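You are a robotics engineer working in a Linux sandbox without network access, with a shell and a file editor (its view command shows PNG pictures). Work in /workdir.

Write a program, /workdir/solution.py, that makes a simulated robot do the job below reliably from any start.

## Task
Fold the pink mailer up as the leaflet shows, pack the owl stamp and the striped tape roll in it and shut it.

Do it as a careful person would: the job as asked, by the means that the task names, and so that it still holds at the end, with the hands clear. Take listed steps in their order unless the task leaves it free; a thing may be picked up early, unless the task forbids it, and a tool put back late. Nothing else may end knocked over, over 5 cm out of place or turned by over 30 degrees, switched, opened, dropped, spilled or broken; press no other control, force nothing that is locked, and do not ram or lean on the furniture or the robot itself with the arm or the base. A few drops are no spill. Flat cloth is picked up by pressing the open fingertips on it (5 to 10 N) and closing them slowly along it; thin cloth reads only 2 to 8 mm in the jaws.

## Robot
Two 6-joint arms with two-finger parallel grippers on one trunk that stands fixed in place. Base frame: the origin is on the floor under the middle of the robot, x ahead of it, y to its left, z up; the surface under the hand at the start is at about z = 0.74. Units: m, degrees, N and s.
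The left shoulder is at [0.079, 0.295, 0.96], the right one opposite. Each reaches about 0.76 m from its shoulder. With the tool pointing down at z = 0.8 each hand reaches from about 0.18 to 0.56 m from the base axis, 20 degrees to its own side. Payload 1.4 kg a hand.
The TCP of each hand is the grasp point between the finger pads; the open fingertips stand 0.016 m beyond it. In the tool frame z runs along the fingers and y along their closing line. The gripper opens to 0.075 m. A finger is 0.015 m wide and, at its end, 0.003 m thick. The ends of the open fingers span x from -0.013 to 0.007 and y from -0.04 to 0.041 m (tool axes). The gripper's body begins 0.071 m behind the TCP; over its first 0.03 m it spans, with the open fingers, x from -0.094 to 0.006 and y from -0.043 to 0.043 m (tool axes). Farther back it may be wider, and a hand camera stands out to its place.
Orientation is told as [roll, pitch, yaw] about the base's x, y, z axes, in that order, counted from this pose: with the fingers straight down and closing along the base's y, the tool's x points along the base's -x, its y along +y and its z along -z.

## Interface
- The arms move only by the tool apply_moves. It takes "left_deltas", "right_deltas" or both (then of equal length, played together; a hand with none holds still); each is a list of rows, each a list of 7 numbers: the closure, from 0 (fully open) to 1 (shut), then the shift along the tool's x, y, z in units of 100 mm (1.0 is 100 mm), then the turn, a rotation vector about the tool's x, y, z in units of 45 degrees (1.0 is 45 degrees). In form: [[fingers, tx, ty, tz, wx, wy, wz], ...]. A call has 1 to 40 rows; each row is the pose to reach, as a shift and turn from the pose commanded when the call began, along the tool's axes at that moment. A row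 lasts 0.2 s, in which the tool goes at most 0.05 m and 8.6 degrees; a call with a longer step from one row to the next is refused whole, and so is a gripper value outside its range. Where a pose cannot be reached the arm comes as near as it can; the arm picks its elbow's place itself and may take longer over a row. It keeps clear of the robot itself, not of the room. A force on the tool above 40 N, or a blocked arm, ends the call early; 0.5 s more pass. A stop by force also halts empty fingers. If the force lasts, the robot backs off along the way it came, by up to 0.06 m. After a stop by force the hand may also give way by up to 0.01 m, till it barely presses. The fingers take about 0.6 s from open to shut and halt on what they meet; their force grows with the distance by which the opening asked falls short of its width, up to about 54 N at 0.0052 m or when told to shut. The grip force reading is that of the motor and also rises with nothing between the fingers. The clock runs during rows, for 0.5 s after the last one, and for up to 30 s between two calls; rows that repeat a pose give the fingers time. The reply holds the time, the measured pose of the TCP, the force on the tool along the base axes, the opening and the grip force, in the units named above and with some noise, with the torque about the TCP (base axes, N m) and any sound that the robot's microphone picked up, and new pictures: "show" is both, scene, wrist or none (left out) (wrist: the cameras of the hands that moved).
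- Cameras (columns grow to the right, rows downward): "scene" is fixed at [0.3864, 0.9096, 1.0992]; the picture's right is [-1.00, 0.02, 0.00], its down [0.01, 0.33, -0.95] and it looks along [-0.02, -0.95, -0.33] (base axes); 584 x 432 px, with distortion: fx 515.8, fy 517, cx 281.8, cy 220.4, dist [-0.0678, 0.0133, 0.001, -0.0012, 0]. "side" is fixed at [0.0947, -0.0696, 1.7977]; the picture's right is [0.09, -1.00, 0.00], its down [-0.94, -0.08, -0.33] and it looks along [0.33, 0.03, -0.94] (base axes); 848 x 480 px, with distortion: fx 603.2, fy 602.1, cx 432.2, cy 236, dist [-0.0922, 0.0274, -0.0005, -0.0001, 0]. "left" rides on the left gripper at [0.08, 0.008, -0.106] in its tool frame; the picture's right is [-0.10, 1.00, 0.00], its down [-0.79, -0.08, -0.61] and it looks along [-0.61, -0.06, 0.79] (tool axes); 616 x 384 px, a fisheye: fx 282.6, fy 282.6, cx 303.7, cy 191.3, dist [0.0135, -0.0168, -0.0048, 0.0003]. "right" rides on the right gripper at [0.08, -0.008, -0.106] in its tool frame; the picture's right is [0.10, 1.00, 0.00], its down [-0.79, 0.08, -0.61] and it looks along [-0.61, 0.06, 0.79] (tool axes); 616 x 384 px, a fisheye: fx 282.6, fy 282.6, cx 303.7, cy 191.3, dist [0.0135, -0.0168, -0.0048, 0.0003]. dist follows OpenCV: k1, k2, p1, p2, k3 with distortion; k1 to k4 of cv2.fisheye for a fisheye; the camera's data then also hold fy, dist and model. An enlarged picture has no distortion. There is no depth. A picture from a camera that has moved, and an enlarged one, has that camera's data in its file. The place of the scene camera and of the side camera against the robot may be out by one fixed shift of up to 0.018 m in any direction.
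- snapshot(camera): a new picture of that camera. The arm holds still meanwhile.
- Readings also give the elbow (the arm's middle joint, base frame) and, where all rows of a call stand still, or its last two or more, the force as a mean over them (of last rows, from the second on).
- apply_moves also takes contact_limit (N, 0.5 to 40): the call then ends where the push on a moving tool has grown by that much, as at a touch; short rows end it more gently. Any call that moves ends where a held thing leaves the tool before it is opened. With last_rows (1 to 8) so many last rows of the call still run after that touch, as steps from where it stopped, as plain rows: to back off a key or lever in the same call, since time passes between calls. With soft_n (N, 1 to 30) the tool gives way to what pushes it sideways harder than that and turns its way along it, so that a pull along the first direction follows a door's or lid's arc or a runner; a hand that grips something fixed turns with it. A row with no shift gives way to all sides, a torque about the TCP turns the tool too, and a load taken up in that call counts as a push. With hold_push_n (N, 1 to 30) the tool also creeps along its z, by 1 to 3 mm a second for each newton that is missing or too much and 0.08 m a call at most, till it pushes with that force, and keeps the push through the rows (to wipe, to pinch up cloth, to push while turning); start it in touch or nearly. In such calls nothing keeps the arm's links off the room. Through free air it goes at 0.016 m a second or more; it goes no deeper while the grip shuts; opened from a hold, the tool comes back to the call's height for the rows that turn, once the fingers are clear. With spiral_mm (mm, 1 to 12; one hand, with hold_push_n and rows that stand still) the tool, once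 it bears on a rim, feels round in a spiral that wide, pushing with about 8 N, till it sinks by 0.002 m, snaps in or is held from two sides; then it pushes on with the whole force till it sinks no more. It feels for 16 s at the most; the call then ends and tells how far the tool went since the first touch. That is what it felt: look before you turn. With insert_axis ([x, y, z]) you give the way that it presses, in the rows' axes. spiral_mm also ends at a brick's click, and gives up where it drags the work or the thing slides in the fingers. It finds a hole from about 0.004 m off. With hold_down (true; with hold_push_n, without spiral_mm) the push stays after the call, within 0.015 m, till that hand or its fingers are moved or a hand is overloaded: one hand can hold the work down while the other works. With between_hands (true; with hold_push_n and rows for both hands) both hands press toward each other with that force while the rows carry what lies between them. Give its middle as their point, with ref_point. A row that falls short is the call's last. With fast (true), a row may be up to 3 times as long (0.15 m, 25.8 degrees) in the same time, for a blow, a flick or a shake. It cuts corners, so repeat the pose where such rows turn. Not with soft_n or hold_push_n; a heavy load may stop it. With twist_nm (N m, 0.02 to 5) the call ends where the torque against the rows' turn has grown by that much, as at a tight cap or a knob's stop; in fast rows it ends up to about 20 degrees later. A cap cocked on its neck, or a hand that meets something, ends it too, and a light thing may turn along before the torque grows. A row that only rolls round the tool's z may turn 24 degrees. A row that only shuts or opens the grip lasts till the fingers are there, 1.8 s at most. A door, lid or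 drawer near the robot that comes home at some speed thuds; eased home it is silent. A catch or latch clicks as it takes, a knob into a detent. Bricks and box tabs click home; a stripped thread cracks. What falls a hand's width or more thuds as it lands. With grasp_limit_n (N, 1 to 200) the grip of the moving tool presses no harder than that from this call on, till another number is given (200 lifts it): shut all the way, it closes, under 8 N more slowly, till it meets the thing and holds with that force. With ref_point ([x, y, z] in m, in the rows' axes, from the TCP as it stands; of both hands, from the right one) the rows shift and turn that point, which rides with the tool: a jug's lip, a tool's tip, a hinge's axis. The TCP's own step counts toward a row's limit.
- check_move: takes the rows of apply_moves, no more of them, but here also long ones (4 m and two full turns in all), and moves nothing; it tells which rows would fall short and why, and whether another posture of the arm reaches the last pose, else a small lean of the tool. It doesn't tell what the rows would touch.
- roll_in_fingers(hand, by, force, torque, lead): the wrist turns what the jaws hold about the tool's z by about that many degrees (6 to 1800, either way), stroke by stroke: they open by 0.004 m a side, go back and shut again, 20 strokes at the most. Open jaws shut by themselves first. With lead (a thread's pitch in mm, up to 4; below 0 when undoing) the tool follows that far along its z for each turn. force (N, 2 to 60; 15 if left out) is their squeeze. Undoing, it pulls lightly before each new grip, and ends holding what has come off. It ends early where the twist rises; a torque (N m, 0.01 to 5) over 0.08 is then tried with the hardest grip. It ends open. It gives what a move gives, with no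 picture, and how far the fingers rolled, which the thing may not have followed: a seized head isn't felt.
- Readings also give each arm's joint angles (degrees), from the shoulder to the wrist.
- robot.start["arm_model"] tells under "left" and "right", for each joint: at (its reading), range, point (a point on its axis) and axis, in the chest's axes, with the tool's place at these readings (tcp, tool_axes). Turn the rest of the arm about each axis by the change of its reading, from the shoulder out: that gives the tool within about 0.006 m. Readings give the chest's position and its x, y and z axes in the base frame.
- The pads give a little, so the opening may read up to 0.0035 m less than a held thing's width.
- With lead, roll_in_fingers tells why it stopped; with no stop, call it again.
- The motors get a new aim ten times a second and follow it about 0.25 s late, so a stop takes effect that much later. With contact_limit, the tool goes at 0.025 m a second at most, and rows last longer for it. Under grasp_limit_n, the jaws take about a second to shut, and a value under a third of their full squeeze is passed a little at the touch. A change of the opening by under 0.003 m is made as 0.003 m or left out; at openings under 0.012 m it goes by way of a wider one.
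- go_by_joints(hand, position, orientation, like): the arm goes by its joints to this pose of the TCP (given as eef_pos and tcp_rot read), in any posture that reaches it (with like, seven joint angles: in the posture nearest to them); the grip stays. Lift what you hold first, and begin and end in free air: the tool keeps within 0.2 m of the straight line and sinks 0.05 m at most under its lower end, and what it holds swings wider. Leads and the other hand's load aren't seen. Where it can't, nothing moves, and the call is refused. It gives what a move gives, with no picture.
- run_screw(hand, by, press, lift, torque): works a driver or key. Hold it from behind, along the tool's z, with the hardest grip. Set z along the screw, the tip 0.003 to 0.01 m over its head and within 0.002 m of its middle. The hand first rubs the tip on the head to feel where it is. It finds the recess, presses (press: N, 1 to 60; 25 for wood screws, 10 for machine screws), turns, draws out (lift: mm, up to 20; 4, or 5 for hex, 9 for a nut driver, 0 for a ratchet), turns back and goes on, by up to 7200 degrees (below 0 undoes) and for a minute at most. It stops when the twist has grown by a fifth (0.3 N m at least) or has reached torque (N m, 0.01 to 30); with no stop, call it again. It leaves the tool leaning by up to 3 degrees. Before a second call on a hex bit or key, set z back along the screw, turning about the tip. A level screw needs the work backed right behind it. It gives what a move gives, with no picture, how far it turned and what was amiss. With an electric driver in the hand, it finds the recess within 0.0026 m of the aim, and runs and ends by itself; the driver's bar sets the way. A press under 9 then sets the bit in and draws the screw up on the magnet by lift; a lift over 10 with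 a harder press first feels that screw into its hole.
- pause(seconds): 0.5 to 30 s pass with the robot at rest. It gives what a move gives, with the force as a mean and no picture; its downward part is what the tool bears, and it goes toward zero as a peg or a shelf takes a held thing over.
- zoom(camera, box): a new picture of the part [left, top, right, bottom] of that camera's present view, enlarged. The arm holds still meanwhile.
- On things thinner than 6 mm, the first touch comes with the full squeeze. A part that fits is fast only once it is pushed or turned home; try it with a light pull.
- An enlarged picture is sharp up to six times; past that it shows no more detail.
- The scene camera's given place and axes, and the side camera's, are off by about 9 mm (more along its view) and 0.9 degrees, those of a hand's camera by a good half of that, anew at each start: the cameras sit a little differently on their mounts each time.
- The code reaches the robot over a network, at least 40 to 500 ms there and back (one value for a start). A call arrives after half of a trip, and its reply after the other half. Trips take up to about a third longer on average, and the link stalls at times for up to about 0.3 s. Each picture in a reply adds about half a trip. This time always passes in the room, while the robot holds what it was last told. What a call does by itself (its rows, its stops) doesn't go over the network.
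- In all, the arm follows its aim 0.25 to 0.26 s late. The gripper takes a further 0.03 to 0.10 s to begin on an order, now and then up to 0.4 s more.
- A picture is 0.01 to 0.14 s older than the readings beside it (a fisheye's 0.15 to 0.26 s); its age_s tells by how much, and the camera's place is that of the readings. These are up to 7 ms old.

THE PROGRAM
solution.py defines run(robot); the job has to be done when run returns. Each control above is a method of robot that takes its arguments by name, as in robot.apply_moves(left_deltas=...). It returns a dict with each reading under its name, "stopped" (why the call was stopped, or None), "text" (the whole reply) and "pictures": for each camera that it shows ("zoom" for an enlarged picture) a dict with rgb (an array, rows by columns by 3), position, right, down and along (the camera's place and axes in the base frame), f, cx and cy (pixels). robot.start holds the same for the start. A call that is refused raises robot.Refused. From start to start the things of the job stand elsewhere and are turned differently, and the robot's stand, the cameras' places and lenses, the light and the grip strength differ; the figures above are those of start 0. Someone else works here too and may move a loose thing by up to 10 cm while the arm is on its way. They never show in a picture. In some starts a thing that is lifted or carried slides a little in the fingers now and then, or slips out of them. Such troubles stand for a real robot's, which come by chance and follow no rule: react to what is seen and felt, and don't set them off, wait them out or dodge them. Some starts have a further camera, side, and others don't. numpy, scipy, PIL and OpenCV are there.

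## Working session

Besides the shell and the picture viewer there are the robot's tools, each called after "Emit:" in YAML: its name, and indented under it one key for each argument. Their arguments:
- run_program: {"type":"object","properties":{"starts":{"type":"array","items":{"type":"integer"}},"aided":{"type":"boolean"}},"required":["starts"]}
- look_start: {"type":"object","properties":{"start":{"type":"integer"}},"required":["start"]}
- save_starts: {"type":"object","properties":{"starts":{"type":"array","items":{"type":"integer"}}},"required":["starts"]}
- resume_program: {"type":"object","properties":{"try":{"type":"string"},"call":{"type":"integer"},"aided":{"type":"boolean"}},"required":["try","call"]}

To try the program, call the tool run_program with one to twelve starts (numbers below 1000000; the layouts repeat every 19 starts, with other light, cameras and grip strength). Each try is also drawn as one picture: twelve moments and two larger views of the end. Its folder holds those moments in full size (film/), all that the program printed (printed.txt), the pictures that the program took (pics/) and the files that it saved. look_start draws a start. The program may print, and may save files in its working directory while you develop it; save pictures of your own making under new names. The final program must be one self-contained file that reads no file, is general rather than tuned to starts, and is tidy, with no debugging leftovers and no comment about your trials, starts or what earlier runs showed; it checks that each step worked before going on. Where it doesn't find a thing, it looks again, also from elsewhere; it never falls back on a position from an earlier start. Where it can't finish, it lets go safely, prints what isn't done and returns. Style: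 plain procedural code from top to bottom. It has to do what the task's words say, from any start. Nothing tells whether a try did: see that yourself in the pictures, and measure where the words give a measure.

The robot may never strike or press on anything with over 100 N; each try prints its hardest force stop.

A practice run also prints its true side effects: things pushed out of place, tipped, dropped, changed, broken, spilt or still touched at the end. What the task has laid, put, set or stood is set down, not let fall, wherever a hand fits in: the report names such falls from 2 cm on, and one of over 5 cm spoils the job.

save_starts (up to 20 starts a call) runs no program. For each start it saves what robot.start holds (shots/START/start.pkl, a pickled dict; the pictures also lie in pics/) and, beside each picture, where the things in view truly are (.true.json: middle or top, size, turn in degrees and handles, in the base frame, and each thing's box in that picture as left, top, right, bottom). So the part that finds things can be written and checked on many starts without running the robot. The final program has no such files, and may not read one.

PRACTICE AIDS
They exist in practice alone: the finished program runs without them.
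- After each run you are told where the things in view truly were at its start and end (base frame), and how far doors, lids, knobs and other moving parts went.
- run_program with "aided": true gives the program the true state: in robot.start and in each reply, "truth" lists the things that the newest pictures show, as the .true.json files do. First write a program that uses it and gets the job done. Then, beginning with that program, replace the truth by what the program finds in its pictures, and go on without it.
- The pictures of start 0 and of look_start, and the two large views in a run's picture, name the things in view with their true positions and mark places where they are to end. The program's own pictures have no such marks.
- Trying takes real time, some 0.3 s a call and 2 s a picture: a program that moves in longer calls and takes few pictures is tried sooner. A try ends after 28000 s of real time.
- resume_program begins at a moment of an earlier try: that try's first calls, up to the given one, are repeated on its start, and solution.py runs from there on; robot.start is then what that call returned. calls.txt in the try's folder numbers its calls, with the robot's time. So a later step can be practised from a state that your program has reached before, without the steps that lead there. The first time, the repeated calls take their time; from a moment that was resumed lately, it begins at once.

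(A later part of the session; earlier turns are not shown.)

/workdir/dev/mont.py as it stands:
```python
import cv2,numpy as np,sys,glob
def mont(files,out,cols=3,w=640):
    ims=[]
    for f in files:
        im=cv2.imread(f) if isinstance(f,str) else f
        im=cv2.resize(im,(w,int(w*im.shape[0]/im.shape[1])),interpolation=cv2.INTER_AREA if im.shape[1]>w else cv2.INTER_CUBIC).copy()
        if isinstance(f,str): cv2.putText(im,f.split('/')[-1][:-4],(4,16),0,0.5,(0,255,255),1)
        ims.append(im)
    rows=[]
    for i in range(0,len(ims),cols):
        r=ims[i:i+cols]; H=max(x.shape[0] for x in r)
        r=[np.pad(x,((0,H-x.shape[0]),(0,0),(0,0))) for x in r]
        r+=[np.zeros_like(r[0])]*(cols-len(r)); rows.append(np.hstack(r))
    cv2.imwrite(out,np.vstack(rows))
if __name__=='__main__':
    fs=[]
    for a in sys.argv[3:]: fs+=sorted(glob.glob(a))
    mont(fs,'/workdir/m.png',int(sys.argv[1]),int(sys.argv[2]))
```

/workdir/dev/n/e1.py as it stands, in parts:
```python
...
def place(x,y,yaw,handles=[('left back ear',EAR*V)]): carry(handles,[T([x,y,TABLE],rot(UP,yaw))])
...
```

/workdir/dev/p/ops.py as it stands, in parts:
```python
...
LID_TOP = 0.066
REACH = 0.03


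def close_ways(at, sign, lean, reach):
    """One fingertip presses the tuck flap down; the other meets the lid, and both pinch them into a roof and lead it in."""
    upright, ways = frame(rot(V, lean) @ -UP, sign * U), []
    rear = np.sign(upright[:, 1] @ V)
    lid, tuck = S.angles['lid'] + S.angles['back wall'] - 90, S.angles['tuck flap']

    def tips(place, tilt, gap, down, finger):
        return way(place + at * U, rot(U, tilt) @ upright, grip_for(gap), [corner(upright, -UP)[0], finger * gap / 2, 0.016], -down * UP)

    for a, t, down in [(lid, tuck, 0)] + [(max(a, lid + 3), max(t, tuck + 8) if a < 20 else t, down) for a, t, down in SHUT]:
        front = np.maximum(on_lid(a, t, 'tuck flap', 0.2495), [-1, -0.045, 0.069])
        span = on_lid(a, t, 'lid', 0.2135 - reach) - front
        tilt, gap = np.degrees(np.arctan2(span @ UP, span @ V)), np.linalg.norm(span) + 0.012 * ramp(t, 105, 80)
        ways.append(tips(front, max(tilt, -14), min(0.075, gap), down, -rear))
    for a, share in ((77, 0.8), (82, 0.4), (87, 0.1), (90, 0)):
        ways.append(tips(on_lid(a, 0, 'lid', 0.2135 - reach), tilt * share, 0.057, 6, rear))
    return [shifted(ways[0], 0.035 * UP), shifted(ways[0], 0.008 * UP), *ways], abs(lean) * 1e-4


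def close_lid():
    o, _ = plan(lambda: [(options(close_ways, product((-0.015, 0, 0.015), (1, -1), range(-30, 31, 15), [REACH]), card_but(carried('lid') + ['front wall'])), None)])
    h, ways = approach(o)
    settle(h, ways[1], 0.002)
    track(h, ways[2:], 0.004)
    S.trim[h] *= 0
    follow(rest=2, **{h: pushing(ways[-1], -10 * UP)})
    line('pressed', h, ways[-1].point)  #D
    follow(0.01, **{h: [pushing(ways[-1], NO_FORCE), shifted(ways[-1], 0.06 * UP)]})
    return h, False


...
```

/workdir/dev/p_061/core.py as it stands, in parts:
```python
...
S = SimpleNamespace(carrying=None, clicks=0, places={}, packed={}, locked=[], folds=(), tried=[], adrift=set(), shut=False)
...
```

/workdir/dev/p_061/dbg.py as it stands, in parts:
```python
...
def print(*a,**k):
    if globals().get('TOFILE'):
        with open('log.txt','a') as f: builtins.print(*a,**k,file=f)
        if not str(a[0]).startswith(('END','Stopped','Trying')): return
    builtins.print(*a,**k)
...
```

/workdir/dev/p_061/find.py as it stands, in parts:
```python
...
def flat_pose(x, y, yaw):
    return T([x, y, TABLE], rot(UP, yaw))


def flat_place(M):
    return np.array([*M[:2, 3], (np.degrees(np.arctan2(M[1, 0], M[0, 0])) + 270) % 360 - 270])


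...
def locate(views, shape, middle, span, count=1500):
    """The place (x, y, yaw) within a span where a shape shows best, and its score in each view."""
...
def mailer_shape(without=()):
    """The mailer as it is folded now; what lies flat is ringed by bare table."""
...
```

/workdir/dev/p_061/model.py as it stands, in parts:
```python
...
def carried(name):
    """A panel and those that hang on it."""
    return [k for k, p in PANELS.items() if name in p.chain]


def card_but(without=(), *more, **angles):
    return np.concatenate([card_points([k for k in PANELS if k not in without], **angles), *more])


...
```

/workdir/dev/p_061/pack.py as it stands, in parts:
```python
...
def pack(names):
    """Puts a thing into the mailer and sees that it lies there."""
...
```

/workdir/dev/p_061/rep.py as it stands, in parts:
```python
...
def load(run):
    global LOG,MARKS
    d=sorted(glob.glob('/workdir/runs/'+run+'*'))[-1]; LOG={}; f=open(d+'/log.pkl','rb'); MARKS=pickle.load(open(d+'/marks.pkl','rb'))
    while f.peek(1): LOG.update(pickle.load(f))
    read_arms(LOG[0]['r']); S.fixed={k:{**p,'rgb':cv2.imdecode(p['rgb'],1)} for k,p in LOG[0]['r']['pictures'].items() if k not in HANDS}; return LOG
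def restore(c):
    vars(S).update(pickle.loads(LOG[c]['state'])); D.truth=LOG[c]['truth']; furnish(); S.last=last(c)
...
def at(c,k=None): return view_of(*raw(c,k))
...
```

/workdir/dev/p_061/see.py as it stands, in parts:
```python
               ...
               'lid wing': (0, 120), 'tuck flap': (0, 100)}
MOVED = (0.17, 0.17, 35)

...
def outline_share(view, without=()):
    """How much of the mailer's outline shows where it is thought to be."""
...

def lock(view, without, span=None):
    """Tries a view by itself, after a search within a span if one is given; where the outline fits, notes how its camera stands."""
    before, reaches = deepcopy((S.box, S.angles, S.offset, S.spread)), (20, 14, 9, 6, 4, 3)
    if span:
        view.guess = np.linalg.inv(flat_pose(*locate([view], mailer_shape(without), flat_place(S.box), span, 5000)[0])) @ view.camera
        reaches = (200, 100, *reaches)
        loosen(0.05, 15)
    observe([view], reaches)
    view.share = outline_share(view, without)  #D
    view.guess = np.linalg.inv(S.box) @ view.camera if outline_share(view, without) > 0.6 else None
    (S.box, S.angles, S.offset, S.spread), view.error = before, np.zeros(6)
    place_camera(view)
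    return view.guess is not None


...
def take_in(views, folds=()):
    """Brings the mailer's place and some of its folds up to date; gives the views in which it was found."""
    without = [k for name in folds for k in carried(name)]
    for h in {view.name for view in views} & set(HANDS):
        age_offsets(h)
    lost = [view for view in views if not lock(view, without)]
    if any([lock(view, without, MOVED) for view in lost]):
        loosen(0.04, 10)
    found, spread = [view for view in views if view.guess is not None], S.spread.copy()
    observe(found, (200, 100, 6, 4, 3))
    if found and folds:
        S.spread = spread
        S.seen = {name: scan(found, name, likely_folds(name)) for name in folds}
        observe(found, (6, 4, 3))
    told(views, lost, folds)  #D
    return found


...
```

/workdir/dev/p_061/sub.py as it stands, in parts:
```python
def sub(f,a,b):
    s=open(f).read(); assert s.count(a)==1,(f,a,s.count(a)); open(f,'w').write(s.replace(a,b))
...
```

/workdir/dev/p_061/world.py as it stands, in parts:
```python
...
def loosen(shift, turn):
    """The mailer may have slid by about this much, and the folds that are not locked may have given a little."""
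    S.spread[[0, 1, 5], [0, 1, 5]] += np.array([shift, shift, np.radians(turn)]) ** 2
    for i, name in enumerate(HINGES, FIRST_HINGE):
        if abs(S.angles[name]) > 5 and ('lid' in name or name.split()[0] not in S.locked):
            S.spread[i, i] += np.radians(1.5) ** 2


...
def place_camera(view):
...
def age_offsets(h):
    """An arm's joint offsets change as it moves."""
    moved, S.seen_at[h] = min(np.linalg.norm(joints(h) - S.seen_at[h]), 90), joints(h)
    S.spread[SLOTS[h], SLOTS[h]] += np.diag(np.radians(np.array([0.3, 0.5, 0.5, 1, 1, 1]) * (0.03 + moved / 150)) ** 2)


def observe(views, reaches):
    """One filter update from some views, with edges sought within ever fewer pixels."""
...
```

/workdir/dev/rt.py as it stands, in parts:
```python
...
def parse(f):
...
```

```bash
cd /workdir; ls runs/061_start93/ | grep -E "v00(3|4|5|6)" | tr '\n' ' '; sed -n '40,52p' runs/061_start93/calls.txt; python3 dev/mont.py 2 800 runs/061_start93/v0040_right.jpg runs/061_start93/v0043_scene.jpg runs/061_start93/v0043_side.jpg runs/061_start93/v0043_left.jpg
```

```text
v0034_left.jpg v0034_right.jpg v0034_scene.jpg v0034_side.jpg v0036_left.jpg v0040_right.jpg v0043_left.jpg v0043_scene.jpg v0043_side.jpg v0062_left.jpg v0062_right.jpg v0062_scene.jpg v0062_side.jpg v0064_left.jpg v0069_right.jpg 40 73.4 s snapshot
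41 74.2 s zoom
42 74.5 s zoom
43 75.0 s snapshot
44 76.8 s apply_moves
45 78.0 s apply_moves
46 79.1 s apply_moves
47 80.2 s apply_moves
48 81.8 s apply_moves
49 83.5 s apply_moves
50 84.4 s apply_moves
51 88.2 s apply_moves
52 90.5 s apply_moves
```

View /workdir/m.png

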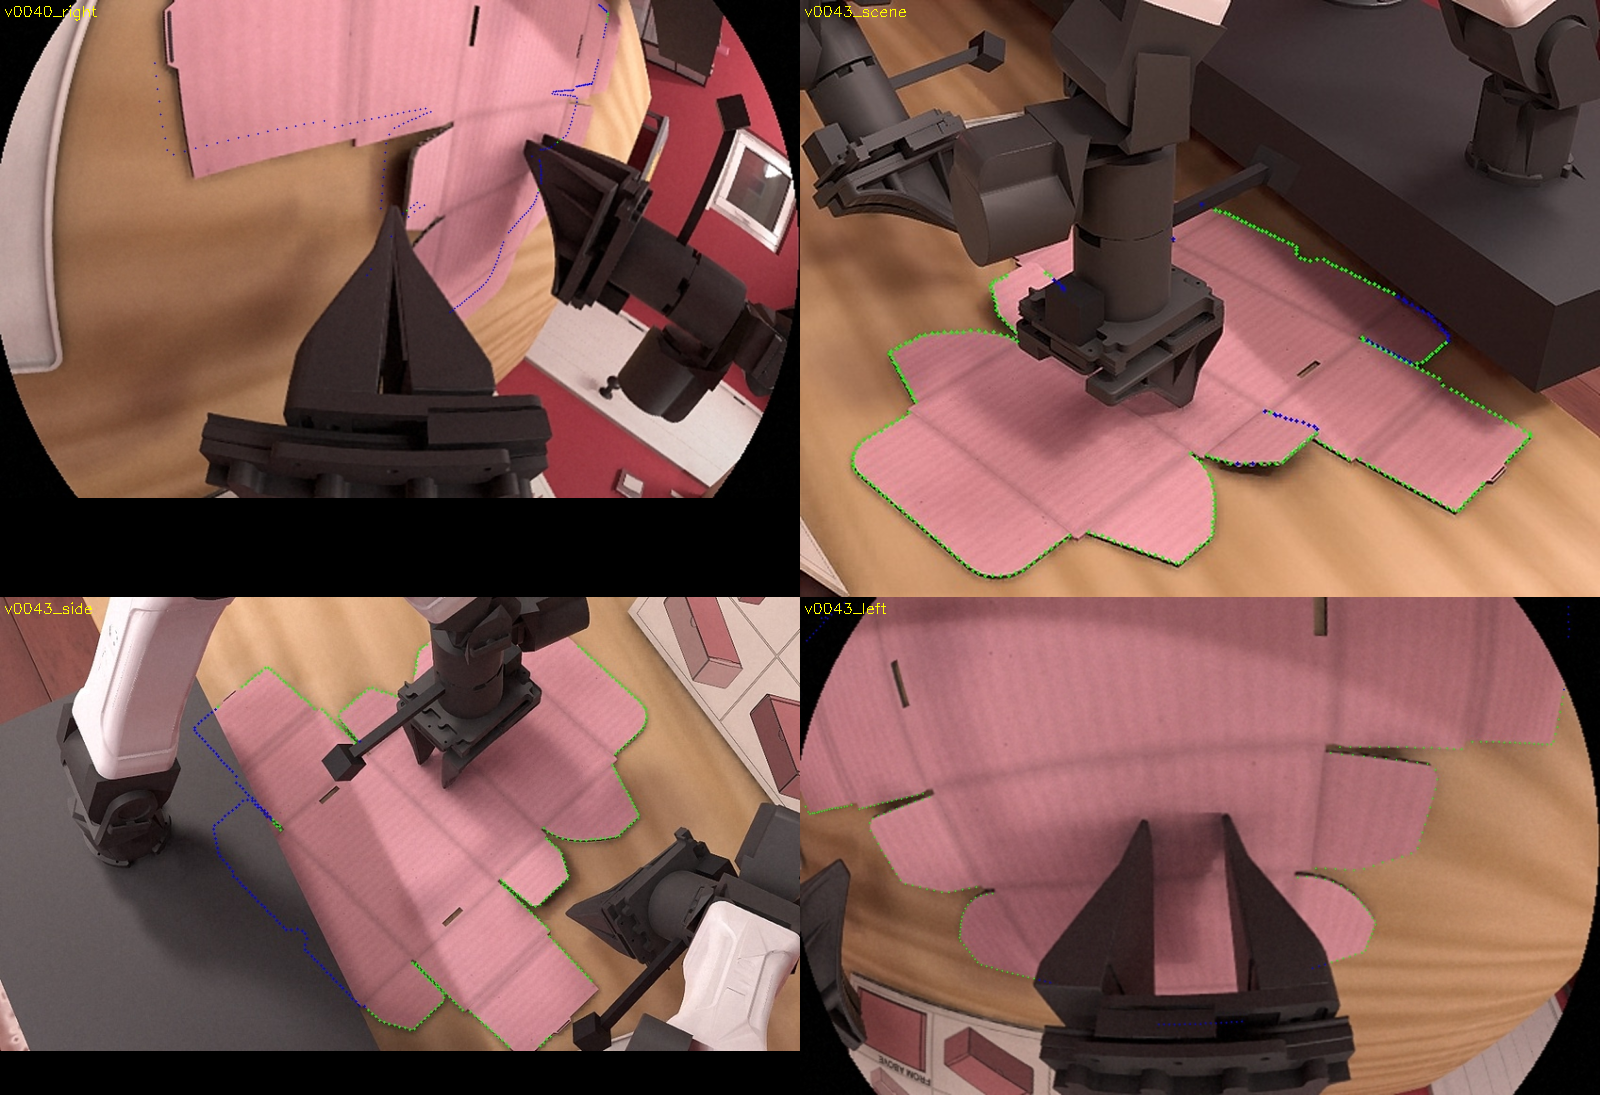

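```bash
cd /workdir/runs; for d in 060_start* 061_start*; do awk -v d=${d:0:3}_${d:9} '/^  go /{g=$2" "$(13)" "$(14)" "$(15)" "$(16)" "$(17); next} / see /{ if (g!="" && $3 ~ /\?/) print d,$1,$3,g; g="" }' $d/log.txt; done | sed -E 's/ +/ /g' | cut -c1-80 | awk '{printf "%s | ", $0; if (NR%2==0) print ""}'; echo; cat 06[01]*/log.txt | grep -c "^  go "; cat ../dev/p/rep.py; sed -n '/^def age_offsets/,/^def agreement/p' ../dev/p/world.py | head -90
```

```text
060_78 760 r?0.06/0.00 right put_ways tape roll -0.028 1 | 060_79 554 l?0.14/0.57 left carry_ways front wall -0.02 1 | 
060_79 639 l?0.05/0.45 left carry_ways front wall -0.02 1 | 060_79 688 r?0.00/0.54 right clamp_ways tuck flap 0.04 1 | 
060_79 759 l?0.05/0.33 left carry_ways front wall -0.02 -1 | 060_79 776 l?0.30/0.48 left carry_ways front wall 0.02 1 | 
060_81 816 r?0.17/0.06 right close_ways 0.015 1 30 0.045 | 060_81 857 l?0.58/0.43 left press_ways [0 -0.034 0.063] [1 | 
060_85 696 r?0.11/0.32 right put_ways owl stamp 0.028 1 | 060_88 560 r?0.07/0.60 right put_ways owl stamp 0.028 1 | 
060_88 608 r?0.04/0.00 right put_ways tape roll -0.028 1 | 060_88 631 l?0.12/0.50 left carry_ways front wall -0.02 1 | 
060_93 45 r?0.53/0.09 right sweep_ways right back ear 0.078 | 060_93 107 l?0.58/0.47 left sweep_ways left back ear 0.078 | 
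060_94 657 r?0.13/0.33 right side_ways right 0 1 30 | 061_100 882 l?0.18/0.55 left close_ways -0.015 1 0 0.045 | 
061_101 68 r?0.79/0.79 right sweep_ways right back ear 0.078 | 061_102 780 l?0.15/0.65 left carry_ways front wall -0.02 1 | 
061_102 969 l?0.28/0.22 left close_ways -0.015 1 0 0.045 | 061_106 803 l?0.19/0.48 left carry_ways right outer wall -0.025 | 
061_107 688 l?0.10/0.35 left carry_ways front wall -0.02 1 | 061_93 40 r?0.50/0.07 right sweep_ways right back ear 0.078 | 
061_93 123 l?0.54/0.39 left sweep_ways left back ear 0.078 | 061_93 887 l?0.25/0.32 left carry_ways front wall -0.04 -1 | 
061_94 569 l?0.17/0.50 left carry_ways front wall -0.04 1 | 061_94 629 l?0.01/0.40 left carry_ways front wall -0.02 -1 | 
061_94 666 r?0.13/0.00 right put_ways tape roll -0.028 1 | 061_94 709 r?0.00/0.31 right curl_ways right lid wing 0.174 | 
061_94 773 r?0.00/0.20 right bend_ways -0.05 1 -60 88 | 061_97 528 l?0.16/0.50 left carry_ways front wall -0.04 1 | 
061_97 622 r?0.01/0.02 right put_ways tape roll -0.028 1 | 061_97 691 r?0.00/0.00 right clamp_ways tuck flap 0.02 1 | 
061_97 727 r?0.14/0.23 right bend_ways -0.05 1 -60 88 | 
1083
# offline replay of logged pictures: from rep import *; load('052'); v=at(call)
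import pickle,glob,sys,os
exec(''.join(open('/workdir/dev/p/%s.py'%k).read() for k in 'core model vis world find see place ops pack main dbg'.split()))
D.pics=False
def load(run):
    global LOG,MARKS
    d=sorted(glob.glob('/workdir/runs/'+run+'*'))[-1]; LOG={}; f=open(d+'/log.pkl','rb'); MARKS=pickle.load(open(d+'/marks.pkl','rb'))
    while f.peek(1): LOG.update(pickle.load(f))
    read_arms(LOG[0]['r']); S.fixed={k:{**p,'rgb':cv2.imdecode(p['rgb'],1)} for k,p in LOG[0]['r']['pictures'].items() if k not in HANDS}; return LOG
def restore(c):
    vars(S).update(pickle.loads(LOG[c]['state'])); D.truth=LOG[c]['truth']; furnish(); S.last=last(c)
def raw(c,k=None):
    r=LOG[c]['r']; k=k or list(r['pictures'])[0]; p=r['pictures'][k]
    return (min(S.fixed,key=lambda n:np.linalg.norm(np.subtract(S.fixed[n]['position'],p['position']))) if k=='zoom' else k),{**p,'rgb':cv2.imdecode(p['rgb'],1)},last(c)
def at(c,k=None): return view_of(*raw(c,k))
def sheet(views,path='/workdir/m.png',w=800):
    ims=[cv2.resize(draw(v),(w,int(w*.62))) for v in views]
    while len(ims)%2: ims.append(ims[0]*0)
    cv2.imwrite(path,np.vstack([np.hstack(ims[i:i+2]) for i in range(0,len(ims),2)]))
def last(c): return LOG[c].get('last') or (LOG[0]['r'] if c==0 else MARKS[min(k for k in MARKS if k>=c)][3])
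def age_offsets(h):
    """An arm's joint offsets change as it moves."""
    moved, S.seen_at[h] = min(np.linalg.norm(joints(h) - S.seen_at[h]), 90), joints(h)
    S.spread[SLOTS[h], SLOTS[h]] += np.diag(np.radians(np.array([0.3, 0.5, 0.5, 1, 1, 1]) * (0.03 + moved / 150)) ** 2)


def observe(views, reaches):
    """One filter update from some views, with edges sought within ever fewer pixels."""
    n, own = STATES + 6 * len(views), [slice(STATES + 6 * j, STATES + 6 * j + 6) for j in range(len(views))]
    prior = np.diag(np.r_[np.zeros(STATES), np.tile(np.repeat([0.0003, 0.001], 3), len(views)) ** -2])
    prior[:STATES, :STATES] = np.linalg.inv(S.spread)
    x = np.zeros(n)
    for reach in reaches:
        rows = [r for r in (edge_rows(view, reach, n, slot) for view, slot in zip(views, own)) if r]
        if not rows:
            return
        (J, offset, weight, noise, tolerance, panel), dx = map(np.concatenate, zip(*rows)), np.zeros(n)
        for i in range(6):
            w = weight / (1 + ((offset - J @ dx) / (tolerance * max(1, 3 - i))) ** 2) ** 2 / noise ** 2 / 6
            information = J.T @ (J * w[:, None]) + prior
            dx = np.linalg.solve(information, J.T @ (w * offset) - prior @ x)
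        x += dx
        S.box = nudged(S.box, dx)
        for name in S.offset:
            S.offset[name] = S.offset[name] + (np.degrees if name in HANDS else np.asarray)(dx[SLOTS[name]])
        for name, change in zip(HINGES, np.degrees(dx[FIRST_HINGE:])):
            S.angles[name] += change
        for view, slot in zip(views, own):
            view.error = view.error + dx[slot]
            place_camera(view)
    spread = np.linalg.inv(information)[:STATES, :STATES]
    S.spread = (spread + spread.T) / 2


def agreement(view, angles, name, rim):
```

```bash
cd /workdir/dev/p; export OMP_NUM_THREADS=1 OPENBLAS_NUM_THREADS=1; sed -n '/^def edge_rows/,/^def age_offsets/p' world.py; sed -n '/^def locate/,/^def table_edge/p' find.py; cat > x4.py <<'EOF'
exec(open('/workdir/dev/p/rep.py').read())
def trial(view,reaches,span=None,n=5000):
    before=deepcopy((S.box,S.angles,S.offset,S.spread)); view.guess=None
    if span:
        view.guess=np.linalg.inv(flat_pose(*locate([view],mailer_shape(()),flat_place(S.box),span,n)[0]))@view.camera
        loosen(0.05,15)
    observe([view],reaches); s=outline_share(view,())
    (S.box,S.angles,S.offset,S.spread),view.error=before,np.zeros(6); place_camera(view); return round(s,2)
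cases=[('061_start93',40),('061_start93',123),('060_start93',45),('060_start93',107),('061_start101',68),('061_start94',709),('061_start94',773),('061_start97',691),('061_start97',727),('061_start94',569),('060_start94',657),('060_start81',816),('061_start102',969)]
for run,c in cases:
    load(run); restore(c); v=at(c); age_offsets(v.name)
    base=(20,14,9,6,4,3)
    print(run,c,v.name,trial(v,base),trial(v,(45,32,*base)),trial(v,(200,100,*base),(0.03,0.03,8),2000),trial(v,(200,100,*base),(0.05,0.05,12),2000),trial(v,(200,100,*base),MOVED),flush=True)
EOF
python3 x4.py
```

```text
def edge_rows(view, reach, columns, own):
    """The misfits of the mailer's edges in a view, and how they change with what the filter holds."""
    e = visible_edges(view, S.box, S.angles)
    if not len(e.points):
        return None
    scale = np.clip(np.median(np.linalg.norm(e.slopes, axis=(1, 2))) / 1800, 0.6, 2)
    if reach > ROUGH:
        offset, weight = np.sum((project(view.pic, S.box @ view.guess, e.points) - e.at) * e.normal, 1), np.full(len(e.at), 0.2)
    else:
        offset, weight = match_edges(view, e, max(3, int(reach * scale)), reach > 10)
    g, P = np.einsum('ni,nij->nj', e.normal, e.slopes), e.points
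    J = np.zeros((len(P), columns))
    J[:, SLOTS['box']] = np.c_[g, np.cross(P - S.box[:3, 3], g)]
    J[:, own] = J[:, SLOTS[view.name]] = -np.c_[g, np.cross(P - view.camera[:3, 3], g)]
    if view.name in HANDS:
        _, axes, points = fk(view.name, joints(view.name, view.reply) + S.offset[view.name])
        J[:, SLOTS[view.name]] = np.array([-np.cross(P - p, g) @ a for a, p in zip(axes[0], points[0])]).T
    for k, name in enumerate(HINGES):
        M, p = e.frames[name], PANELS[name]
        J[:, FIRST_HINGE + k] = MOVES_WITH[e.panel, k] * (np.cross(P - apply(M, p.hinge), g) @ M[:3, :3] @ p.axis)
    noise = np.hypot(0.6, np.linalg.norm(g, axis=1) * np.where(e.crease, 0.0012, 0.0005))
    return J, offset, weight, noise, np.maximum(noise * 1.5, reach * scale / 5), e.panel


def age_offsets(h):
def locate(views, shape, middle, span, count=1500):
    """The place (x, y, yaw) within a span where a shape shows best, and its score in each view."""
    dice, cues = np.random.default_rng(0), [cue(view, shape.colour) for view in views]
    places, spread = np.r_[[middle], middle + span * dice.uniform(-1, 1, (count, 3))], np.array(span) / count ** (1 / 3)
    for keep in (100, 40, 20, 12, 8, 5, 4, 3, 1):
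        scores = shape_scores(views, cues, shape, places)
        top = np.argsort(-scores.sum(0), kind='stable')[:keep]
        found = places[top[0]], scores[:, top[0]]
        places = np.r_[places[top], np.repeat(places[top], 400 // keep, 0) + spread * dice.normal(size=(400 // keep * keep, 3))]
        spread = spread * 0.7
    return found


def grid(xs, ys, zs):
    return np.array(list(product(xs, ys, zs)), float)


def border(half_x, half_y, z, count=9):
    t = np.linspace(-1, 1, count)
    return np.r_[grid(t * half_x, (-half_y, half_y), [z]), grid((-half_x, half_x), t * half_y, [z])]


def ring(radius, z):
    return np.c_[radius * np.array(cs(np.arange(0, 360, 15))).T, np.full(24, z)]


def make_shapes():
    """For each thing its colour, dots that show it, dots that do not, and points on its body."""
    face = grid(np.linspace(-0.018, 0.018, 13), np.linspace(-0.0225, 0.0225, 16), [0.023])
    owl = (np.hypot(face[:, 0], np.minimum(face[:, 1] + 0.006, 0)) < 0.0105) & (face[:, 1] < 0.0145)
    eyes = np.abs(face[:, 1] - 0.008) < 0.004
    easel = T([0, 0, 0], rot(V, -LEAFLET[2]))
    page = [apply(easel, np.concatenate([border(LEAFLET[0] / 2 + m, LEAFLET[1] / 2 + m, 0) for m in margins]) + LEAFLET[0] / 2 * U)
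            for margins in ((-0.005, -0.015, -0.05), (0.008, 0.03))]
    shapes = {'owl stamp': ('wood against ink', face[~owl], face[owl & ~eyes], np.r_[border(0.021, 0.025, 0.004), border(0.021, 0.025, 0.022)]),
              'tape roll': ('teal', np.r_[ring(0.0175, 0.022), ring(0.0225, 0.022)], np.r_[ring(0.013, 0.022), ring(0.007, 0.022)],
                            np.r_[ring(0.024, 0.004), ring(0.024, 0.022)]),
              'tray': ('white', np.r_[border(0.055, 0.085, 0.007), border(0.042, 0.075, 0.004)], np.r_[border(0.068, 0.098, 0.002), border(0.08, 0.11, 0)],
                       np.r_[border(0.06, 0.09, 0.002, 25), border(0.06, 0.09, 0.008, 25)]),
              'leaflet': ('white', *page, apply(easel, grid(np.linspace(0, LEAFLET[0], 25), np.linspace(-0.5, 0.5, 40) * LEAFLET[1], [0])))}
    return {k: SimpleNamespace(colour=colour, inside=inside, outside=outside, body=body) for k, (colour, inside, outside, body) in shapes.items()}


def mailer_shape(without=()):
    """The mailer as it is folded now; what lies flat is ringed by bare table."""
    frames, inside, outside = panel_frames(np.eye(4), S.angles), [], []
    for name in PANELS:
        if name not in without:
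            inside.append(apply(frames[name], PANELS[name].dots[::17]))
    M = np.array(list(frames.values()))[EDGE_PANEL]
    rim = np.cross(EDGE_ALONG, UP)
    for by, dots in ((-0.004, inside), (0.008, outside)):
        P = np.einsum('nij,nj->ni', M[:, :3, :3], EDGE_POINTS + by * rim) + M[:, :3, 3]
        keep = (EDGE_CREASE == 0) & ~np.isin(EDGE_PANEL, [list(PANELS).index(k) for k in without])
        if by > 0:
            keep &= (P[:, 2] < 0.004) & ~covered(frames, np.array([0, 0, 5.]), P - 0.004 * UP, -1, 1)
        dots.append(P[keep][::6])
    return SimpleNamespace(colour='pink', inside=np.concatenate(inside), outside=outside[0] if len(outside[0]) > 20 else outside[0][:0])


LEAFLET = (0.3, 0.42, 60)
SHAPES = make_shapes()


def table_edge(views):
061_start93 40 right 0.12 0.89 0.87 0.87 0.5
061_start93 123 left 0.55 0.55 0.54 0.54 0.54
060_start93 45 right 0.09 0.86 0.85 0.85 0.53
060_start93 107 left 0.57 0.57 0.58 0.58 0.58
061_start101 68 right 0.59 0.77 0.79 0.79 0.79
061_start94 709 right 0.51 0.51 0.23 0.3 0.0
061_start94 773 right 0.26 0.45 0.61 0.73 0.0
061_start97 691 right 0.0 0.0 0.0 0.0 0.0
061_start97 727 right 0.27 0.27 0.7 0.15 0.14
061_start94 569 left 0.51 0.51 0.23 0.19 0.17
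060_start94 657 right 0.5 0.5 0.5 0.51 0.13
060_start81 816 right 0.58 0.62 1.0 0.31 0.17
061_start102 969 left 0.59 0.59 0.24 0.27 0.28
```

```bash
cd /workdir/dev/p; PYTHONPATH=. python3 - <<'EOF'
from sub import *
sub('see.py','MOVED = (0.17, 0.17, 35)','NUDGED, MOVED = (0.03, 0.03, 8), (0.17, 0.17, 35)')
sub('see.py','def lock(view, without, span=None):','def lock(view, without, span=None, least=0.6):')
sub('see.py','if outline_share(view, without) > 0.6 else None','if outline_share(view, without) > least else None')
sub('see.py','if any([lock(view, without, MOVED) for view in lost]):','if any([lock(view, without, NUDGED, 0.75) or lock(view, without, MOVED) for view in lost]):')
sub('ops.py',"range(-30, 31, 15), [REACH]), card_but(carried('lid')","range(-30, 31, 15)), card_but(carried('lid')")
sub('ops.py',"\nREACH = 0.03","\nLID_SPOT = 0.1835")
sub('ops.py',"def close_ways(at, sign, lean, reach):","def close_ways(at, sign, lean):")
s=open('ops.py').read().replace('0.2135 - reach','LID_SPOT'); open('ops.py','w').write(s)
EOF
cat > final.sh <<'EOF'
#!/bin/bash
# the clean build
cd /workdir/dev/p; cat head.py core.py model.py vis.py world.py find.py see.py place.py ops.py pack.py main.py | grep -v '#D$' > /workdir/solution.py; python3 -m py_compile /workdir/solution.py && wc /workdir/solution.py; python3 -m pyflakes /workdir/solution.py 2>&1 | head
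EOF
chmod +x final.sh; cat > head.py <<'EOF'
"""Folds the pink mailer as its leaflet shows, packs the owl stamp and the tape roll in it and shuts it.

A hinged model of the blank is fitted to the edges in the pictures. The fit gives the mailer's place, its folds and the
arms' joint errors. Each fold is a list of waypoints in the mailer's frame, with the forces that the soft arms are to give;
the hands' ways are chosen by the room that they leave, and the mailer is slid elsewhere where there is too little.
Each step is checked, and tried again if it has not worked.
"""
EOF
./final.sh; python3 - <<'EOF'
import ast,re
s=open('/workdir/solution.py').read(); t=ast.parse(s)
names=[n.name for n in t.body if isinstance(n,(ast.FunctionDef,ast.ClassDef))]+[x.id for n in t.body if isinstance(n,ast.Assign) for tg in n.targets for x in ast.walk(tg) if isinstance(x,ast.Name)]
print('unused',[n for n in names if len(re.findall(r'\b%s\b'%n,s))<2], 'dups',[n for n in set(names) if names.count(n)>1])
for a in sorted(set(re.findall(r'\bS\.(\w+)',s))): print(a,len(re.findall(r'\bS\.%s\b'%a,s)),end='; ')
print()
for f in ast.walk(t):
    if isinstance(f,ast.FunctionDef):
        st={x.id for x in ast.walk(f) if isinstance(x,ast.Name) and isinstance(x.ctx,ast.Store)}|{a.arg for a in f.args.args}
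        ld={x.id for x in ast.walk(f) if isinstance(x,ast.Name) and isinstance(x.ctx,ast.Load)}
        if st-ld-{'_'}: print(f.name,st-ld-{'_'})
print('long',sum(len(l)>150 for l in s.split('\n')),max(map(len,s.split('\n'))))
EOF
sed -n '70,200p' model.py; cat vis.py
```

```text
 2059 13509 98574 /workdir/solution.py
python3.13: No module named pyflakes
unused ['run'] dups []
adrift 3; angles 52; arm 6; box 47; carrying 12; clicks 7; command 14; edge 3; fixed 6; folds 14; grip 10; holding 12; last 14; lean 2; locked 6; mount 2; offset 16; packed 6; places 18; robot 13; seen 1; seen_at 3; shut 2; spread 13; things 5; tried 3; trim 12; 
observe {'panel'}
long 14 165

def folded(name, angle):
    p = PANELS[name]
    R = rotv(p.axis * np.radians(angle))
    return T(p.hinge - R @ p.hinge, R)


def panel_frames(box, angles):
    frames = {'base': box}
    for name in HINGES:
        frames[name] = frames[PANELS[name].parent] @ folded(name, angles[name])
    return frames


def card_points(names, **angles):
    """Points on some panels, in the mailer's frame."""
    frames = panel_frames(np.eye(4), {**S.angles, **angles})
    return np.concatenate([NOTHING] + [apply(frames[k], PANELS[k].dots) for k in names])


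def carried(name):
    """A panel and those that hang on it."""
    return [k for k, p in PANELS.items() if name in p.chain]


def card_but(without=(), *more, **angles):
    return np.concatenate([card_points([k for k in PANELS if k not in without], **angles), *more])


def crease(name, at=0.):
    """A point on a flap's hinge, the way the flap points when unfolded, the way it rises and its axis, in the mailer's frame."""
    p = PANELS[name]
    M = panel_frames(np.eye(4), S.angles)[p.parent]
    return apply(M, p.hinge + at * np.abs(p.axis)), M[:3, :3] @ p.out, M[:3, 2], M[:3, :3] @ p.axis


# ---------------------------------------------------------------- pictures

def given_pose(pic):
    return T(pic['position'], Rot.from_matrix(np.c_[pic['right'], pic['down'], pic['along']]).as_matrix())


def project(pic, camera, points):
    X = (np.atleast_2d(points) - camera[:3, 3]) @ camera[:3, :3]
    if pic.get('model') == 'fisheye':
        r = np.hypot(X[:, 0], X[:, 1])
        angle = np.arctan2(r, X[:, 2])
        x, y = X[:, :2].T * angle * np.polyval([*pic['dist'][::-1], 1], angle ** 2) / np.maximum(r, 1e-9)
    else:
        x, y = X[:, :2].T / np.maximum(X[:, 2], 1e-3)
        if 'dist' in pic:
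            (k1, k2, p1, p2, k3), (x, y) = pic['dist'], np.clip([x, y], -1.5, 1.5)
            r2 = x * x + y * y
            s = np.polyval([k3, k2, k1, 1], r2)
            x, y = x * s + 2 * p1 * x * y + p2 * (r2 + 2 * x * x), y * s + p1 * (r2 + 2 * y * y) + 2 * p2 * x * y
    return np.c_[pic['cx'] + pic['f'] * x, pic['cy'] + pic.get('fy', pic['f']) * y]


def edge_normals(pic, camera, points, along):
    """Pixels of edge points, the edges' normals there, and how the pixels move with the points."""
    at = project(pic, camera, points)
    slopes = np.stack([(project(pic, camera, points + 1e-5 * e) - at) / 1e-5 for e in np.eye(3)], 2)
    t = np.einsum('nij,nj->ni', slopes, along)
    return at, np.c_[t[:, 1], -t[:, 0]] / (np.linalg.norm(t, axis=1)[:, None] + 1e-9), slopes


def sample(image, xy, how=cv2.INTER_LINEAR):
    xy = xy.astype(np.float32)
    return cv2.remap(image, xy[..., 0], xy[..., 1], how, borderMode=cv2.BORDER_REPLICATE)


def covered(frames, eye, points, own, reach=0.995, grow=0.002):
    """Which sight lines from the eye pass through a panel other than their own."""
    hit = np.zeros(len(points), bool)
    for i, (name, p) in enumerate(PANELS.items()):
        M = frames[name]
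        e, X = (eye - M[:3, 3]) @ M[:3, :3], (points - M[:3, 3]) @ M[:3, :3]
        t = (HALF - e[2]) / (X[:, 2] - e[2] + 1e-12)
        Q = e[:2] + t[:, None] * (X[:, :2] - e[:2])
        hit |= ((Q @ p.normals.T - p.limits).max(1) < grow) & (t > 0) & (t < reach) & (own != i)
    return hit


def behind_arms(view, points):
    """Which points the arms hide from a camera."""
    eye = view.camera[:3, 3]
    sight = points - eye
    far = np.linalg.norm(sight, axis=1)[:, None]
    B, r = view.arms - eye, np.tile(BALL_RADII, 2)
    ahead = sight / far @ B.T
    return ((np.sum(B * B, 1) - ahead ** 2 < r * r) & (ahead > r + 0.06) & (ahead < far)).any(1)


def visible_edges(view, box, angles, panels=None):
    frames, eye = panel_frames(box, angles), view.camera[:3, 3]
    M = np.array(list(frames.values()))[EDGE_PANEL]
    P, along, normal = np.einsum('nij,nj->ni', M[:, :3, :3], EDGE_POINTS) + M[:, :3, 3], np.einsum('nij,nj->ni', M[:, :3, :3], EDGE_ALONG), M[:, :3, 2]
    sight = (eye - P) / np.linalg.norm(eye - P, axis=1)[:, None]
    facing = np.sum(sight * normal, 1)
    P += normal * np.sign(facing)[:, None] * HALF
    fold = np.array([0, *[angles[k] for k in HINGES]])[EDGE_CREASE]
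    at = project(view.pic, view.camera, P)
    keep = (np.abs(facing) > 0.12) & ((EDGE_CREASE == 0) | (fold > 50) & (facing < 0)) & (sight @ view.camera[:3, 2] < -0.3)
    keep &= ((at > 3) & (at < np.array(view.pic['rgb'].shape[1::-1]) - 4)).all(1)
    i = np.flatnonzero(keep if panels is None else keep & panels[EDGE_PANEL])
    i = i[~covered(frames, eye, P[i], EDGE_PANEL[i]) & ~behind_arms(view, P[i])]
    P, out = P[i], np.cross(along[i], normal[i])
    at, n, slopes = edge_normals(view.pic, view.camera, P, along[i])
    n *= np.sign(np.einsum('ni,nij,nj->n', n, slopes, out))[:, None]
    return SimpleNamespace(points=P, at=at, normal=n, slopes=slopes, panel=EDGE_PANEL[i], crease=EDGE_CREASE[i] > 0, frames=frames,
                           free=~covered(frames, eye, P + out * 0.006, EDGE_PANEL[i], 10, 0.001))


def features(pic):
    """Brightness, blueness, how pink a pixel is, and whether it shows the robot."""
    plain = 'dist' in pic
    im = cv2.GaussianBlur(pic['rgb'].astype(np.float32), (0, 0), 0.7 if plain else 1.2)
    logs = np.log(im + 6)
    red, blue = logs[..., 0] - logs[..., 1], logs[..., 2] - logs[..., 1]
    pink = ramp(blue, -0.2, -0.08) * np.maximum(ramp(red, 0.1, 0.16), ramp(im[..., 0], 235, 247)) * ramp(red, 0.85, 0.7) * ramp(im[..., 0], 60, 85)
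    dark = ((im[..., 0] < 110) & (red < 0.24) & (blue > -0.17)).astype(np.uint8)
    dark = cv2.dilate(cv2.morphologyEx(dark, cv2.MORPH_OPEN, np.ones((5, 5) if plain else (9, 9), np.uint8)), np.ones((7, 7), np.uint8))
    return np.dstack([logs.mean(2), blue, pink, dark]).astype(np.float32)


def ramp(x, low, high):
    return np.clip((x - low) / (high - low), 0, 1)


def match_edges(view, e, reach, outline_only=False):
    """Offset along each edge's normal to the likeliest border of a pink face, and its weight."""
    s, along = np.arange(-reach - 4, reach + 4.01, 0.5), np.c_[-e.normal[:, 1], e.normal[:, 0]]
    strips = sum(sample(view.features, (e.at + k * along)[:, None] + s[:, None] * e.normal[:, None]) for k in (-1.2, 0, 1.2)) / 3

    def at(k):
        return strips[:, 8 + k:strips.shape[1] - 8 + k]

    change, s = at(2) - at(-2), s[8:-8]
    step = np.hypot(change[..., 0], 1.5 * change[..., 1])
    peak = np.pad((step[:, 1:-1] >= step[:, :-2]) & (step[:, 1:-1] > step[:, 2:]), ((0, 0), (1, 1)))
    score = peak * ramp(step, 0.04, 0.16) * np.minimum(at(-4), at(-7))[..., 2] * (np.maximum(at(0), at(4))[..., 3] < 0.3)
    score = score * np.where(e.free[:, None], 1 - 0.8 * np.maximum(at(5), at(8))[..., 2], 0. if outline_only else 1.)
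    score *= np.exp(-0.5 * (s / (0.7 * reach)) ** 2)
    k, row = np.clip(score.argmax(1), 1, len(s) - 2), np.arange(len(score))
    a, b, c = step[row, k - 1], step[row, k], step[row, k + 1]
    return s[k] + 0.5 * np.clip(0.5 * (a - c) / np.minimum(a - 2 * b + c, -1e-6), -1, 1), score[row, k] * (score[row, k] > 0.12)


FINGER_OUTLINE = np.array([(6.5, 19.57, -40), (6.5, 13.33, -25), (6.5, 7.83, -12), (6.5, 6.34, -5), (6.5, 5.53, 0), (6.5, 4.06, 8), (6.5, 3.01, 14),
                           (6.5, 2.55, 16), (6.5, 0, 16), (-4.56, 0, 16), (-11.84, 0, 8), (-18.36, 0, 0), (-24.85, 0, -10), (-31.31, 0, -20)]) / 1000


def find_mount(h, reply):
    """Where a hand's camera sits on its tool, from the outline of the open fingers, and how much of it fits."""
    pic = reply['pictures'][h]
    given = np.linalg.inv(reading(h, reply)) @ given_pose(pic)
    P, along = [], []
    for s in (-1, 1):
        outline = (FINGER_OUTLINE + HALF_OPEN * V) * [1, s, 1]
        for a, b, n in zip(outline, outline[1:], [5, 5, 4, 3, 4, 4, 1, 2, 3, 3, 3, 3, 3]):
            P += [a + (b - a) * t for t in (np.arange(n) + 0.5) / n]
            along += [(a - b) * s] * n
    P, red = np.array(P), cv2.GaussianBlur(pic['rgb'][..., 0].astype(np.float32), (0, 0), 0.7)
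    prior, x, mount = np.diag(np.repeat([0.004, 0.006], 3) ** -2), np.zeros(6), given
    for reach in (20, 14, 10, 6, 4, 3, 3):
        at, normal, slopes = edge_normals(pic, mount, P, np.array(along))
        s = np.arange(-reach - 1, reach + 1.01, 0.25)
        strips = sample(red, at[:, None] + s[:, None] * normal[:, None], cv2.INTER_CUBIC)
        step = (strips[:, 8:] - strips[:, :-8]) * (strips[:, :-8] < 140)
        offset, found = s[4:-4][step.argmax(1)], step.max(1) > 25
        g = np.einsum('ni,nij->nj', normal, slopes)
        J, dx = -np.c_[g, np.cross(P - mount[:3, 3], g)], np.zeros(6)
        for i in range(6):
            w = found / (1 + ((offset - J @ dx) / max(0.6, reach / 4 * (3 - i))) ** 2)
            dx = np.linalg.solve(J.T @ (J * w[:, None]) + prior, J.T @ (w * offset) - prior @ x)
        x += dx
        mount = nudged(given, x)
    return mount, np.mean(found & (np.abs(offset - J @ dx) < 0.7))


def nudged(M, x):
    return T(M[:3, 3] + x[:3], rotv(x[3:6]) @ M[:3, :3])
```

```bash
cd /workdir/dev/p; sed -n '1,/^def edge_rows/p' world.py; sed -n '/^def agreement/,$p' world.py; sed -n '1,/^def locate/p' find.py; sed -n '/^def table_edge/,$p' find.py
```

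```text
# ---------------------------------------------------------------- keeping track

SLOTS = {name: slice(6 * i, 6 * i + 6) for i, name in enumerate(('box', 'left', 'right', 'scene', 'side'))}
FIRST_HINGE = 30
STATES = FIRST_HINGE + len(HINGES)
ROUGH = 50
FAINT = 4


def set_up(robot):
    """The filter holds the mailer's place and folds, the arms' joint offsets and the fixed cameras' errors."""
    S.robot, S.last = robot, robot.start
    read_arms(robot.start)
    S.command = {h: reading(h) for h in HANDS}
    S.grip = {h: float(np.clip(1 - robot.start[h + '_opening'] / (2 * HALF_OPEN), 0, 1)) for h in HANDS}
    S.fixed = {k: pic for k, pic in robot.start['pictures'].items() if k not in HANDS}
    S.angles, S.offset = dict.fromkeys(HINGES, 0.), {k: np.zeros(6) for k in list(SLOTS)[1:]}
    S.box, S.holding, S.things = T([0.4, 0.1, TABLE], rot(UP, -90)), dict.fromkeys(HANDS), cKDTree(NOTHING)
    S.seen_at, S.trim = {h: joints(h) for h in HANDS}, {h: np.zeros(6) for h in HANDS}
    S.mount = {h: find_mount(h, robot.start)[0] for h in HANDS}
    arm, camera = np.radians([0.8, 0.8, 0.8, 2.5, 2.5, 3.5]), np.repeat([0.012, np.radians(0.8)], 3)
    S.spread = np.diag(np.r_[0.02, 0.02, 0.002, 1e-4, 1e-4, 0.05, arm, arm, camera, camera, np.full(len(HINGES), 0.002)] ** 2)


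def loosen(shift, turn):
    """The mailer may have slid by about this much, and the folds that are not locked may have given a little."""
    S.spread[[0, 1, 5], [0, 1, 5]] += np.array([shift, shift, np.radians(turn)]) ** 2
    for i, name in enumerate(HINGES, FIRST_HINGE):
        if abs(S.angles[name]) > 5 and ('lid' in name or name.split()[0] not in S.locked):
            S.spread[i, i] += np.radians(1.5) ** 2


def expect(name, angle, spread):
    i = FIRST_HINGE + HINGES.index(name)
    S.spread[i, :] = S.spread[:, i] = 0
    S.spread[i, i], S.angles[name] = np.radians(spread) ** 2, float(angle)


def place_camera(view):
    if view.name in HANDS:
        camera = true_pose(view.name, view.reply) @ S.mount[view.name]
    else:
        camera, fixed = given_pose(view.pic), S.offset[view.name]
        camera = nudged(camera, fixed)
    view.camera = nudged(camera, view.error)


def view_of(name, pic, reply):
    arms = [balls(h, joints(h, reply) + S.offset[h], 1 - reply[h + '_opening'] / (2 * HALF_OPEN))[0] for h in HANDS]
    view = SimpleNamespace(name=name, pic=pic, reply=reply, features=features(pic), error=np.zeros(6), guess=None, arms=np.concatenate(arms))
    place_camera(view)
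    return view


def picture(name, middle=(0, 0.02, 0.03), radius=0.2):
    """A new view; that of a fixed camera is enlarged round a point in the mailer's frame."""
    if name in HANDS:
        return view_of(name, note(S.robot.snapshot(camera=name))['pictures'][name], S.last)
    pic, point = S.fixed[name], apply(S.box, middle)
    size = np.array(pic['rgb'].shape[1::-1])
    half = np.minimum(pic['f'] * radius / np.linalg.norm(point - pic['position']) * size / size[1], size / 2)
    centre = np.clip(project(pic, nudged(given_pose(pic), S.offset[name]), point)[0], half, size - half)
    return view_of(name, note(S.robot.zoom(camera=name, box=[int(x) for x in (*centre - half, *centre + half)]))['pictures']['zoom'], S.last)


def edge_rows(view, reach, columns, own):
def agreement(view, angles, name, rim):
    """How much of a flap's outline shows in a view if the folds stand at these angles; edges on the rim of the rest count for little."""
    e = visible_edges(view, S.box, angles, MOVES_WITH[:, HINGES.index(name)])
    if not len(e.points):
        return 0.
    offset, weight = match_edges(view, e, 4)
    fit = weight * np.exp(-0.5 * (offset / 2.5) ** 2) * (1 - 0.8 * sample(rim, e.at[None])[0])
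    return np.where(e.free, fit, 0.5 * fit - 0.1)[~e.crease].sum()


def silhouette(view, angles, names):
    """The pixels of a view that some panels cover."""
    frames, mask = panel_frames(S.box, angles), np.zeros(view.features.shape[:2], np.uint8)
    for name in names:
        cv2.fillPoly(mask, [project(view.pic, view.camera, apply(frames[name], PANELS[name].rim)).clip(-5000, 5000).round().astype(np.int32)], 1)
    return mask


def scan(views, name, candidates):
    """Finds which of some settings of a flap's folds shows best, by its outline and by the pink that it adds to the mailer's."""
    settings, edges, area = [{**S.angles, **angles} for angles in candidates], 0, 0
    for view in views:
        square_cm = (view.pic['f'] * 0.01 / np.linalg.norm(view.camera[:3, 3] - S.box[:3, 3] - 0.05 * UP)) ** 2
        rest = silhouette(view, S.angles, set(PANELS) - set(carried(name)))
        pink, rim = cue(view, 'pink') * (1 - rest) / square_cm, cv2.morphologyEx(rest, cv2.MORPH_GRADIENT, np.ones((9, 9), np.uint8))
        edges = edges + np.array([agreement(view, angles, name, rim) for angles in settings])
        area = area + np.array([cv2.mean(pink * silhouette(view, angles, carried(name)))[0] * pink.size for angles in settings])
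    expected = np.exp(-0.5 * np.array([sum((a - S.angles[k]) ** 2 for k, a in angles.items()) for angles in candidates]) / 10 ** 2)
    top = np.argmax(edges + area + 6 * expected)
    for k, angle in candidates[top].items():
        expect(k, angle if edges[top] > FAINT else S.angles[k], 3)
    return edges[top]


# ---------------------------------------------------------------- finding things

def cue(view, colour):
    """A picture that is 1 where a colour shows, -1 where another does and 0 where the robot is in the way."""
    pic = view.pic
    logs = np.log(cv2.GaussianBlur(pic['rgb'].astype(np.float32), (0, 0), 0.8) + 6)
    tones = logs - logs[..., 1:2] * [1, 0, 1]
    wood = tones[(tones[..., 0] - tones[..., 2] > 0.4) & (tones[..., 0] + tones[..., 2] < 0.24) & (tones[..., 1] > 4.2)]
    red, light, blue = np.moveaxis(tones - np.median(np.r_[wood[::7], np.tile([0.31, 4.9, -0.32], (100, 1))], 0), 2, 0)
    ink = ramp(cv2.morphologyEx(light, cv2.MORPH_BLACKHAT, np.ones((45, 45))), 0.45, 0.8) * ramp(np.abs(red), 0.45, 0.35)
    timber = ramp(blue, 0.2, 0.08) * ramp(red, 0.35, 0.25) * ramp(light, -1.2, -0.8)
    glare = ramp(pic['rgb'][..., 0].astype(np.float32), 240, 250) * ramp(pic['rgb'][..., 1].astype(np.float32), 235, 225)
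    share = {'pink': ramp(blue, 0.2, 0.3) * np.maximum(ramp(red, -0.14, -0.06), glare) * ramp(red, 0.56, 0.44) * ramp(light, -1.4, -1.1),
             'white': ramp(blue, 0.08, 0.18) * ramp(red, -0.04, -0.12) * ramp(red, -0.5, -0.4) * ramp(light, -0.8, -0.5),
             'teal': ramp(red, -0.34, -0.5) * ramp(light, -1.4, -1.1),
             'wood': timber,
             'wood against ink': (1 - ink) * (1 + timber) / 2}[colour]
    _, blobs = cv2.connectedComponents(view.features[..., 3].astype(np.uint8))
    hidden = (np.isin(blobs, np.r_[blobs[0], blobs[-1], blobs[:, 0], blobs[:, -1]]) & (blobs > 0)).astype(np.uint8)
    ahead = (view.arms - view.camera[:3, 3]) @ view.camera[:3, 2]
    for at, radius, far in zip(project(pic, view.camera, view.arms), np.tile(BALL_RADII, 2), ahead):
        if far > radius + 0.1:
            cv2.circle(hidden, tuple(int(x) for x in at), int(pic['f'] * (radius + 0.008) / far), 1, -1)
    hidden[[0, -1]] = hidden[:, [0, -1]] = 1
    return ((2 * share - 1) * (1 - hidden)).astype(np.float32)


def flat_pose(x, y, yaw):
    return T([x, y, TABLE], rot(UP, yaw))


def flat_place(M):
    return np.array([*M[:2, 3], (np.degrees(np.arctan2(M[1, 0], M[0, 0])) + 270) % 360 - 270])


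def laid_out(dots, places):
    """Where a thing's dots are at each of some places (x, y, yaw) on the table."""
    c, s = cs(places[:, 2:])
    return np.stack([places[:, :1] + c * dots[:, 0] - s * dots[:, 1], places[:, 1:2] + s * dots[:, 0] + c * dots[:, 1], TABLE + dots[:, 2] + 0 * c], -1)


def shown(view, image, points):
    return sample(image, project(view.pic, view.camera, points.reshape(-1, 3)).reshape(len(points), -1, 2))


def shape_scores(views, cues, shape, places):
    """For each view and place, how well the shape's inner dots show its colour and its outer dots don't."""
    points = laid_out(np.r_[shape.inside, shape.outside], places)
    weights = np.r_[[1 / len(shape.inside)] * len(shape.inside), [-1 / max(1, len(shape.outside))] * len(shape.outside)]
    return np.array([shown(view, image, points) @ weights for view, image in zip(views, cues)]) / np.abs(weights).sum()


def locate(views, shape, middle, span, count=1500):
def table_edge(views):
    """How far ahead the table begins: the nearest strip from which on the views show wood or card."""
    xs, ys = np.arange(S.box[0, 3], 0.1, -0.005), np.linspace(-0.25, 0.4, 60)
    strips = grid(xs, ys, [TABLE]).reshape(len(xs), -1, 3)
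    votes = np.concatenate([shown(view, np.maximum(cue(view, 'wood'), cue(view, 'pink')), strips) for view in views], 1)
    bare = (votes > 0.5).sum(1) <= (votes < -0.5).sum(1)
    return xs[np.argmax(np.r_[bare[1:], True])]
```

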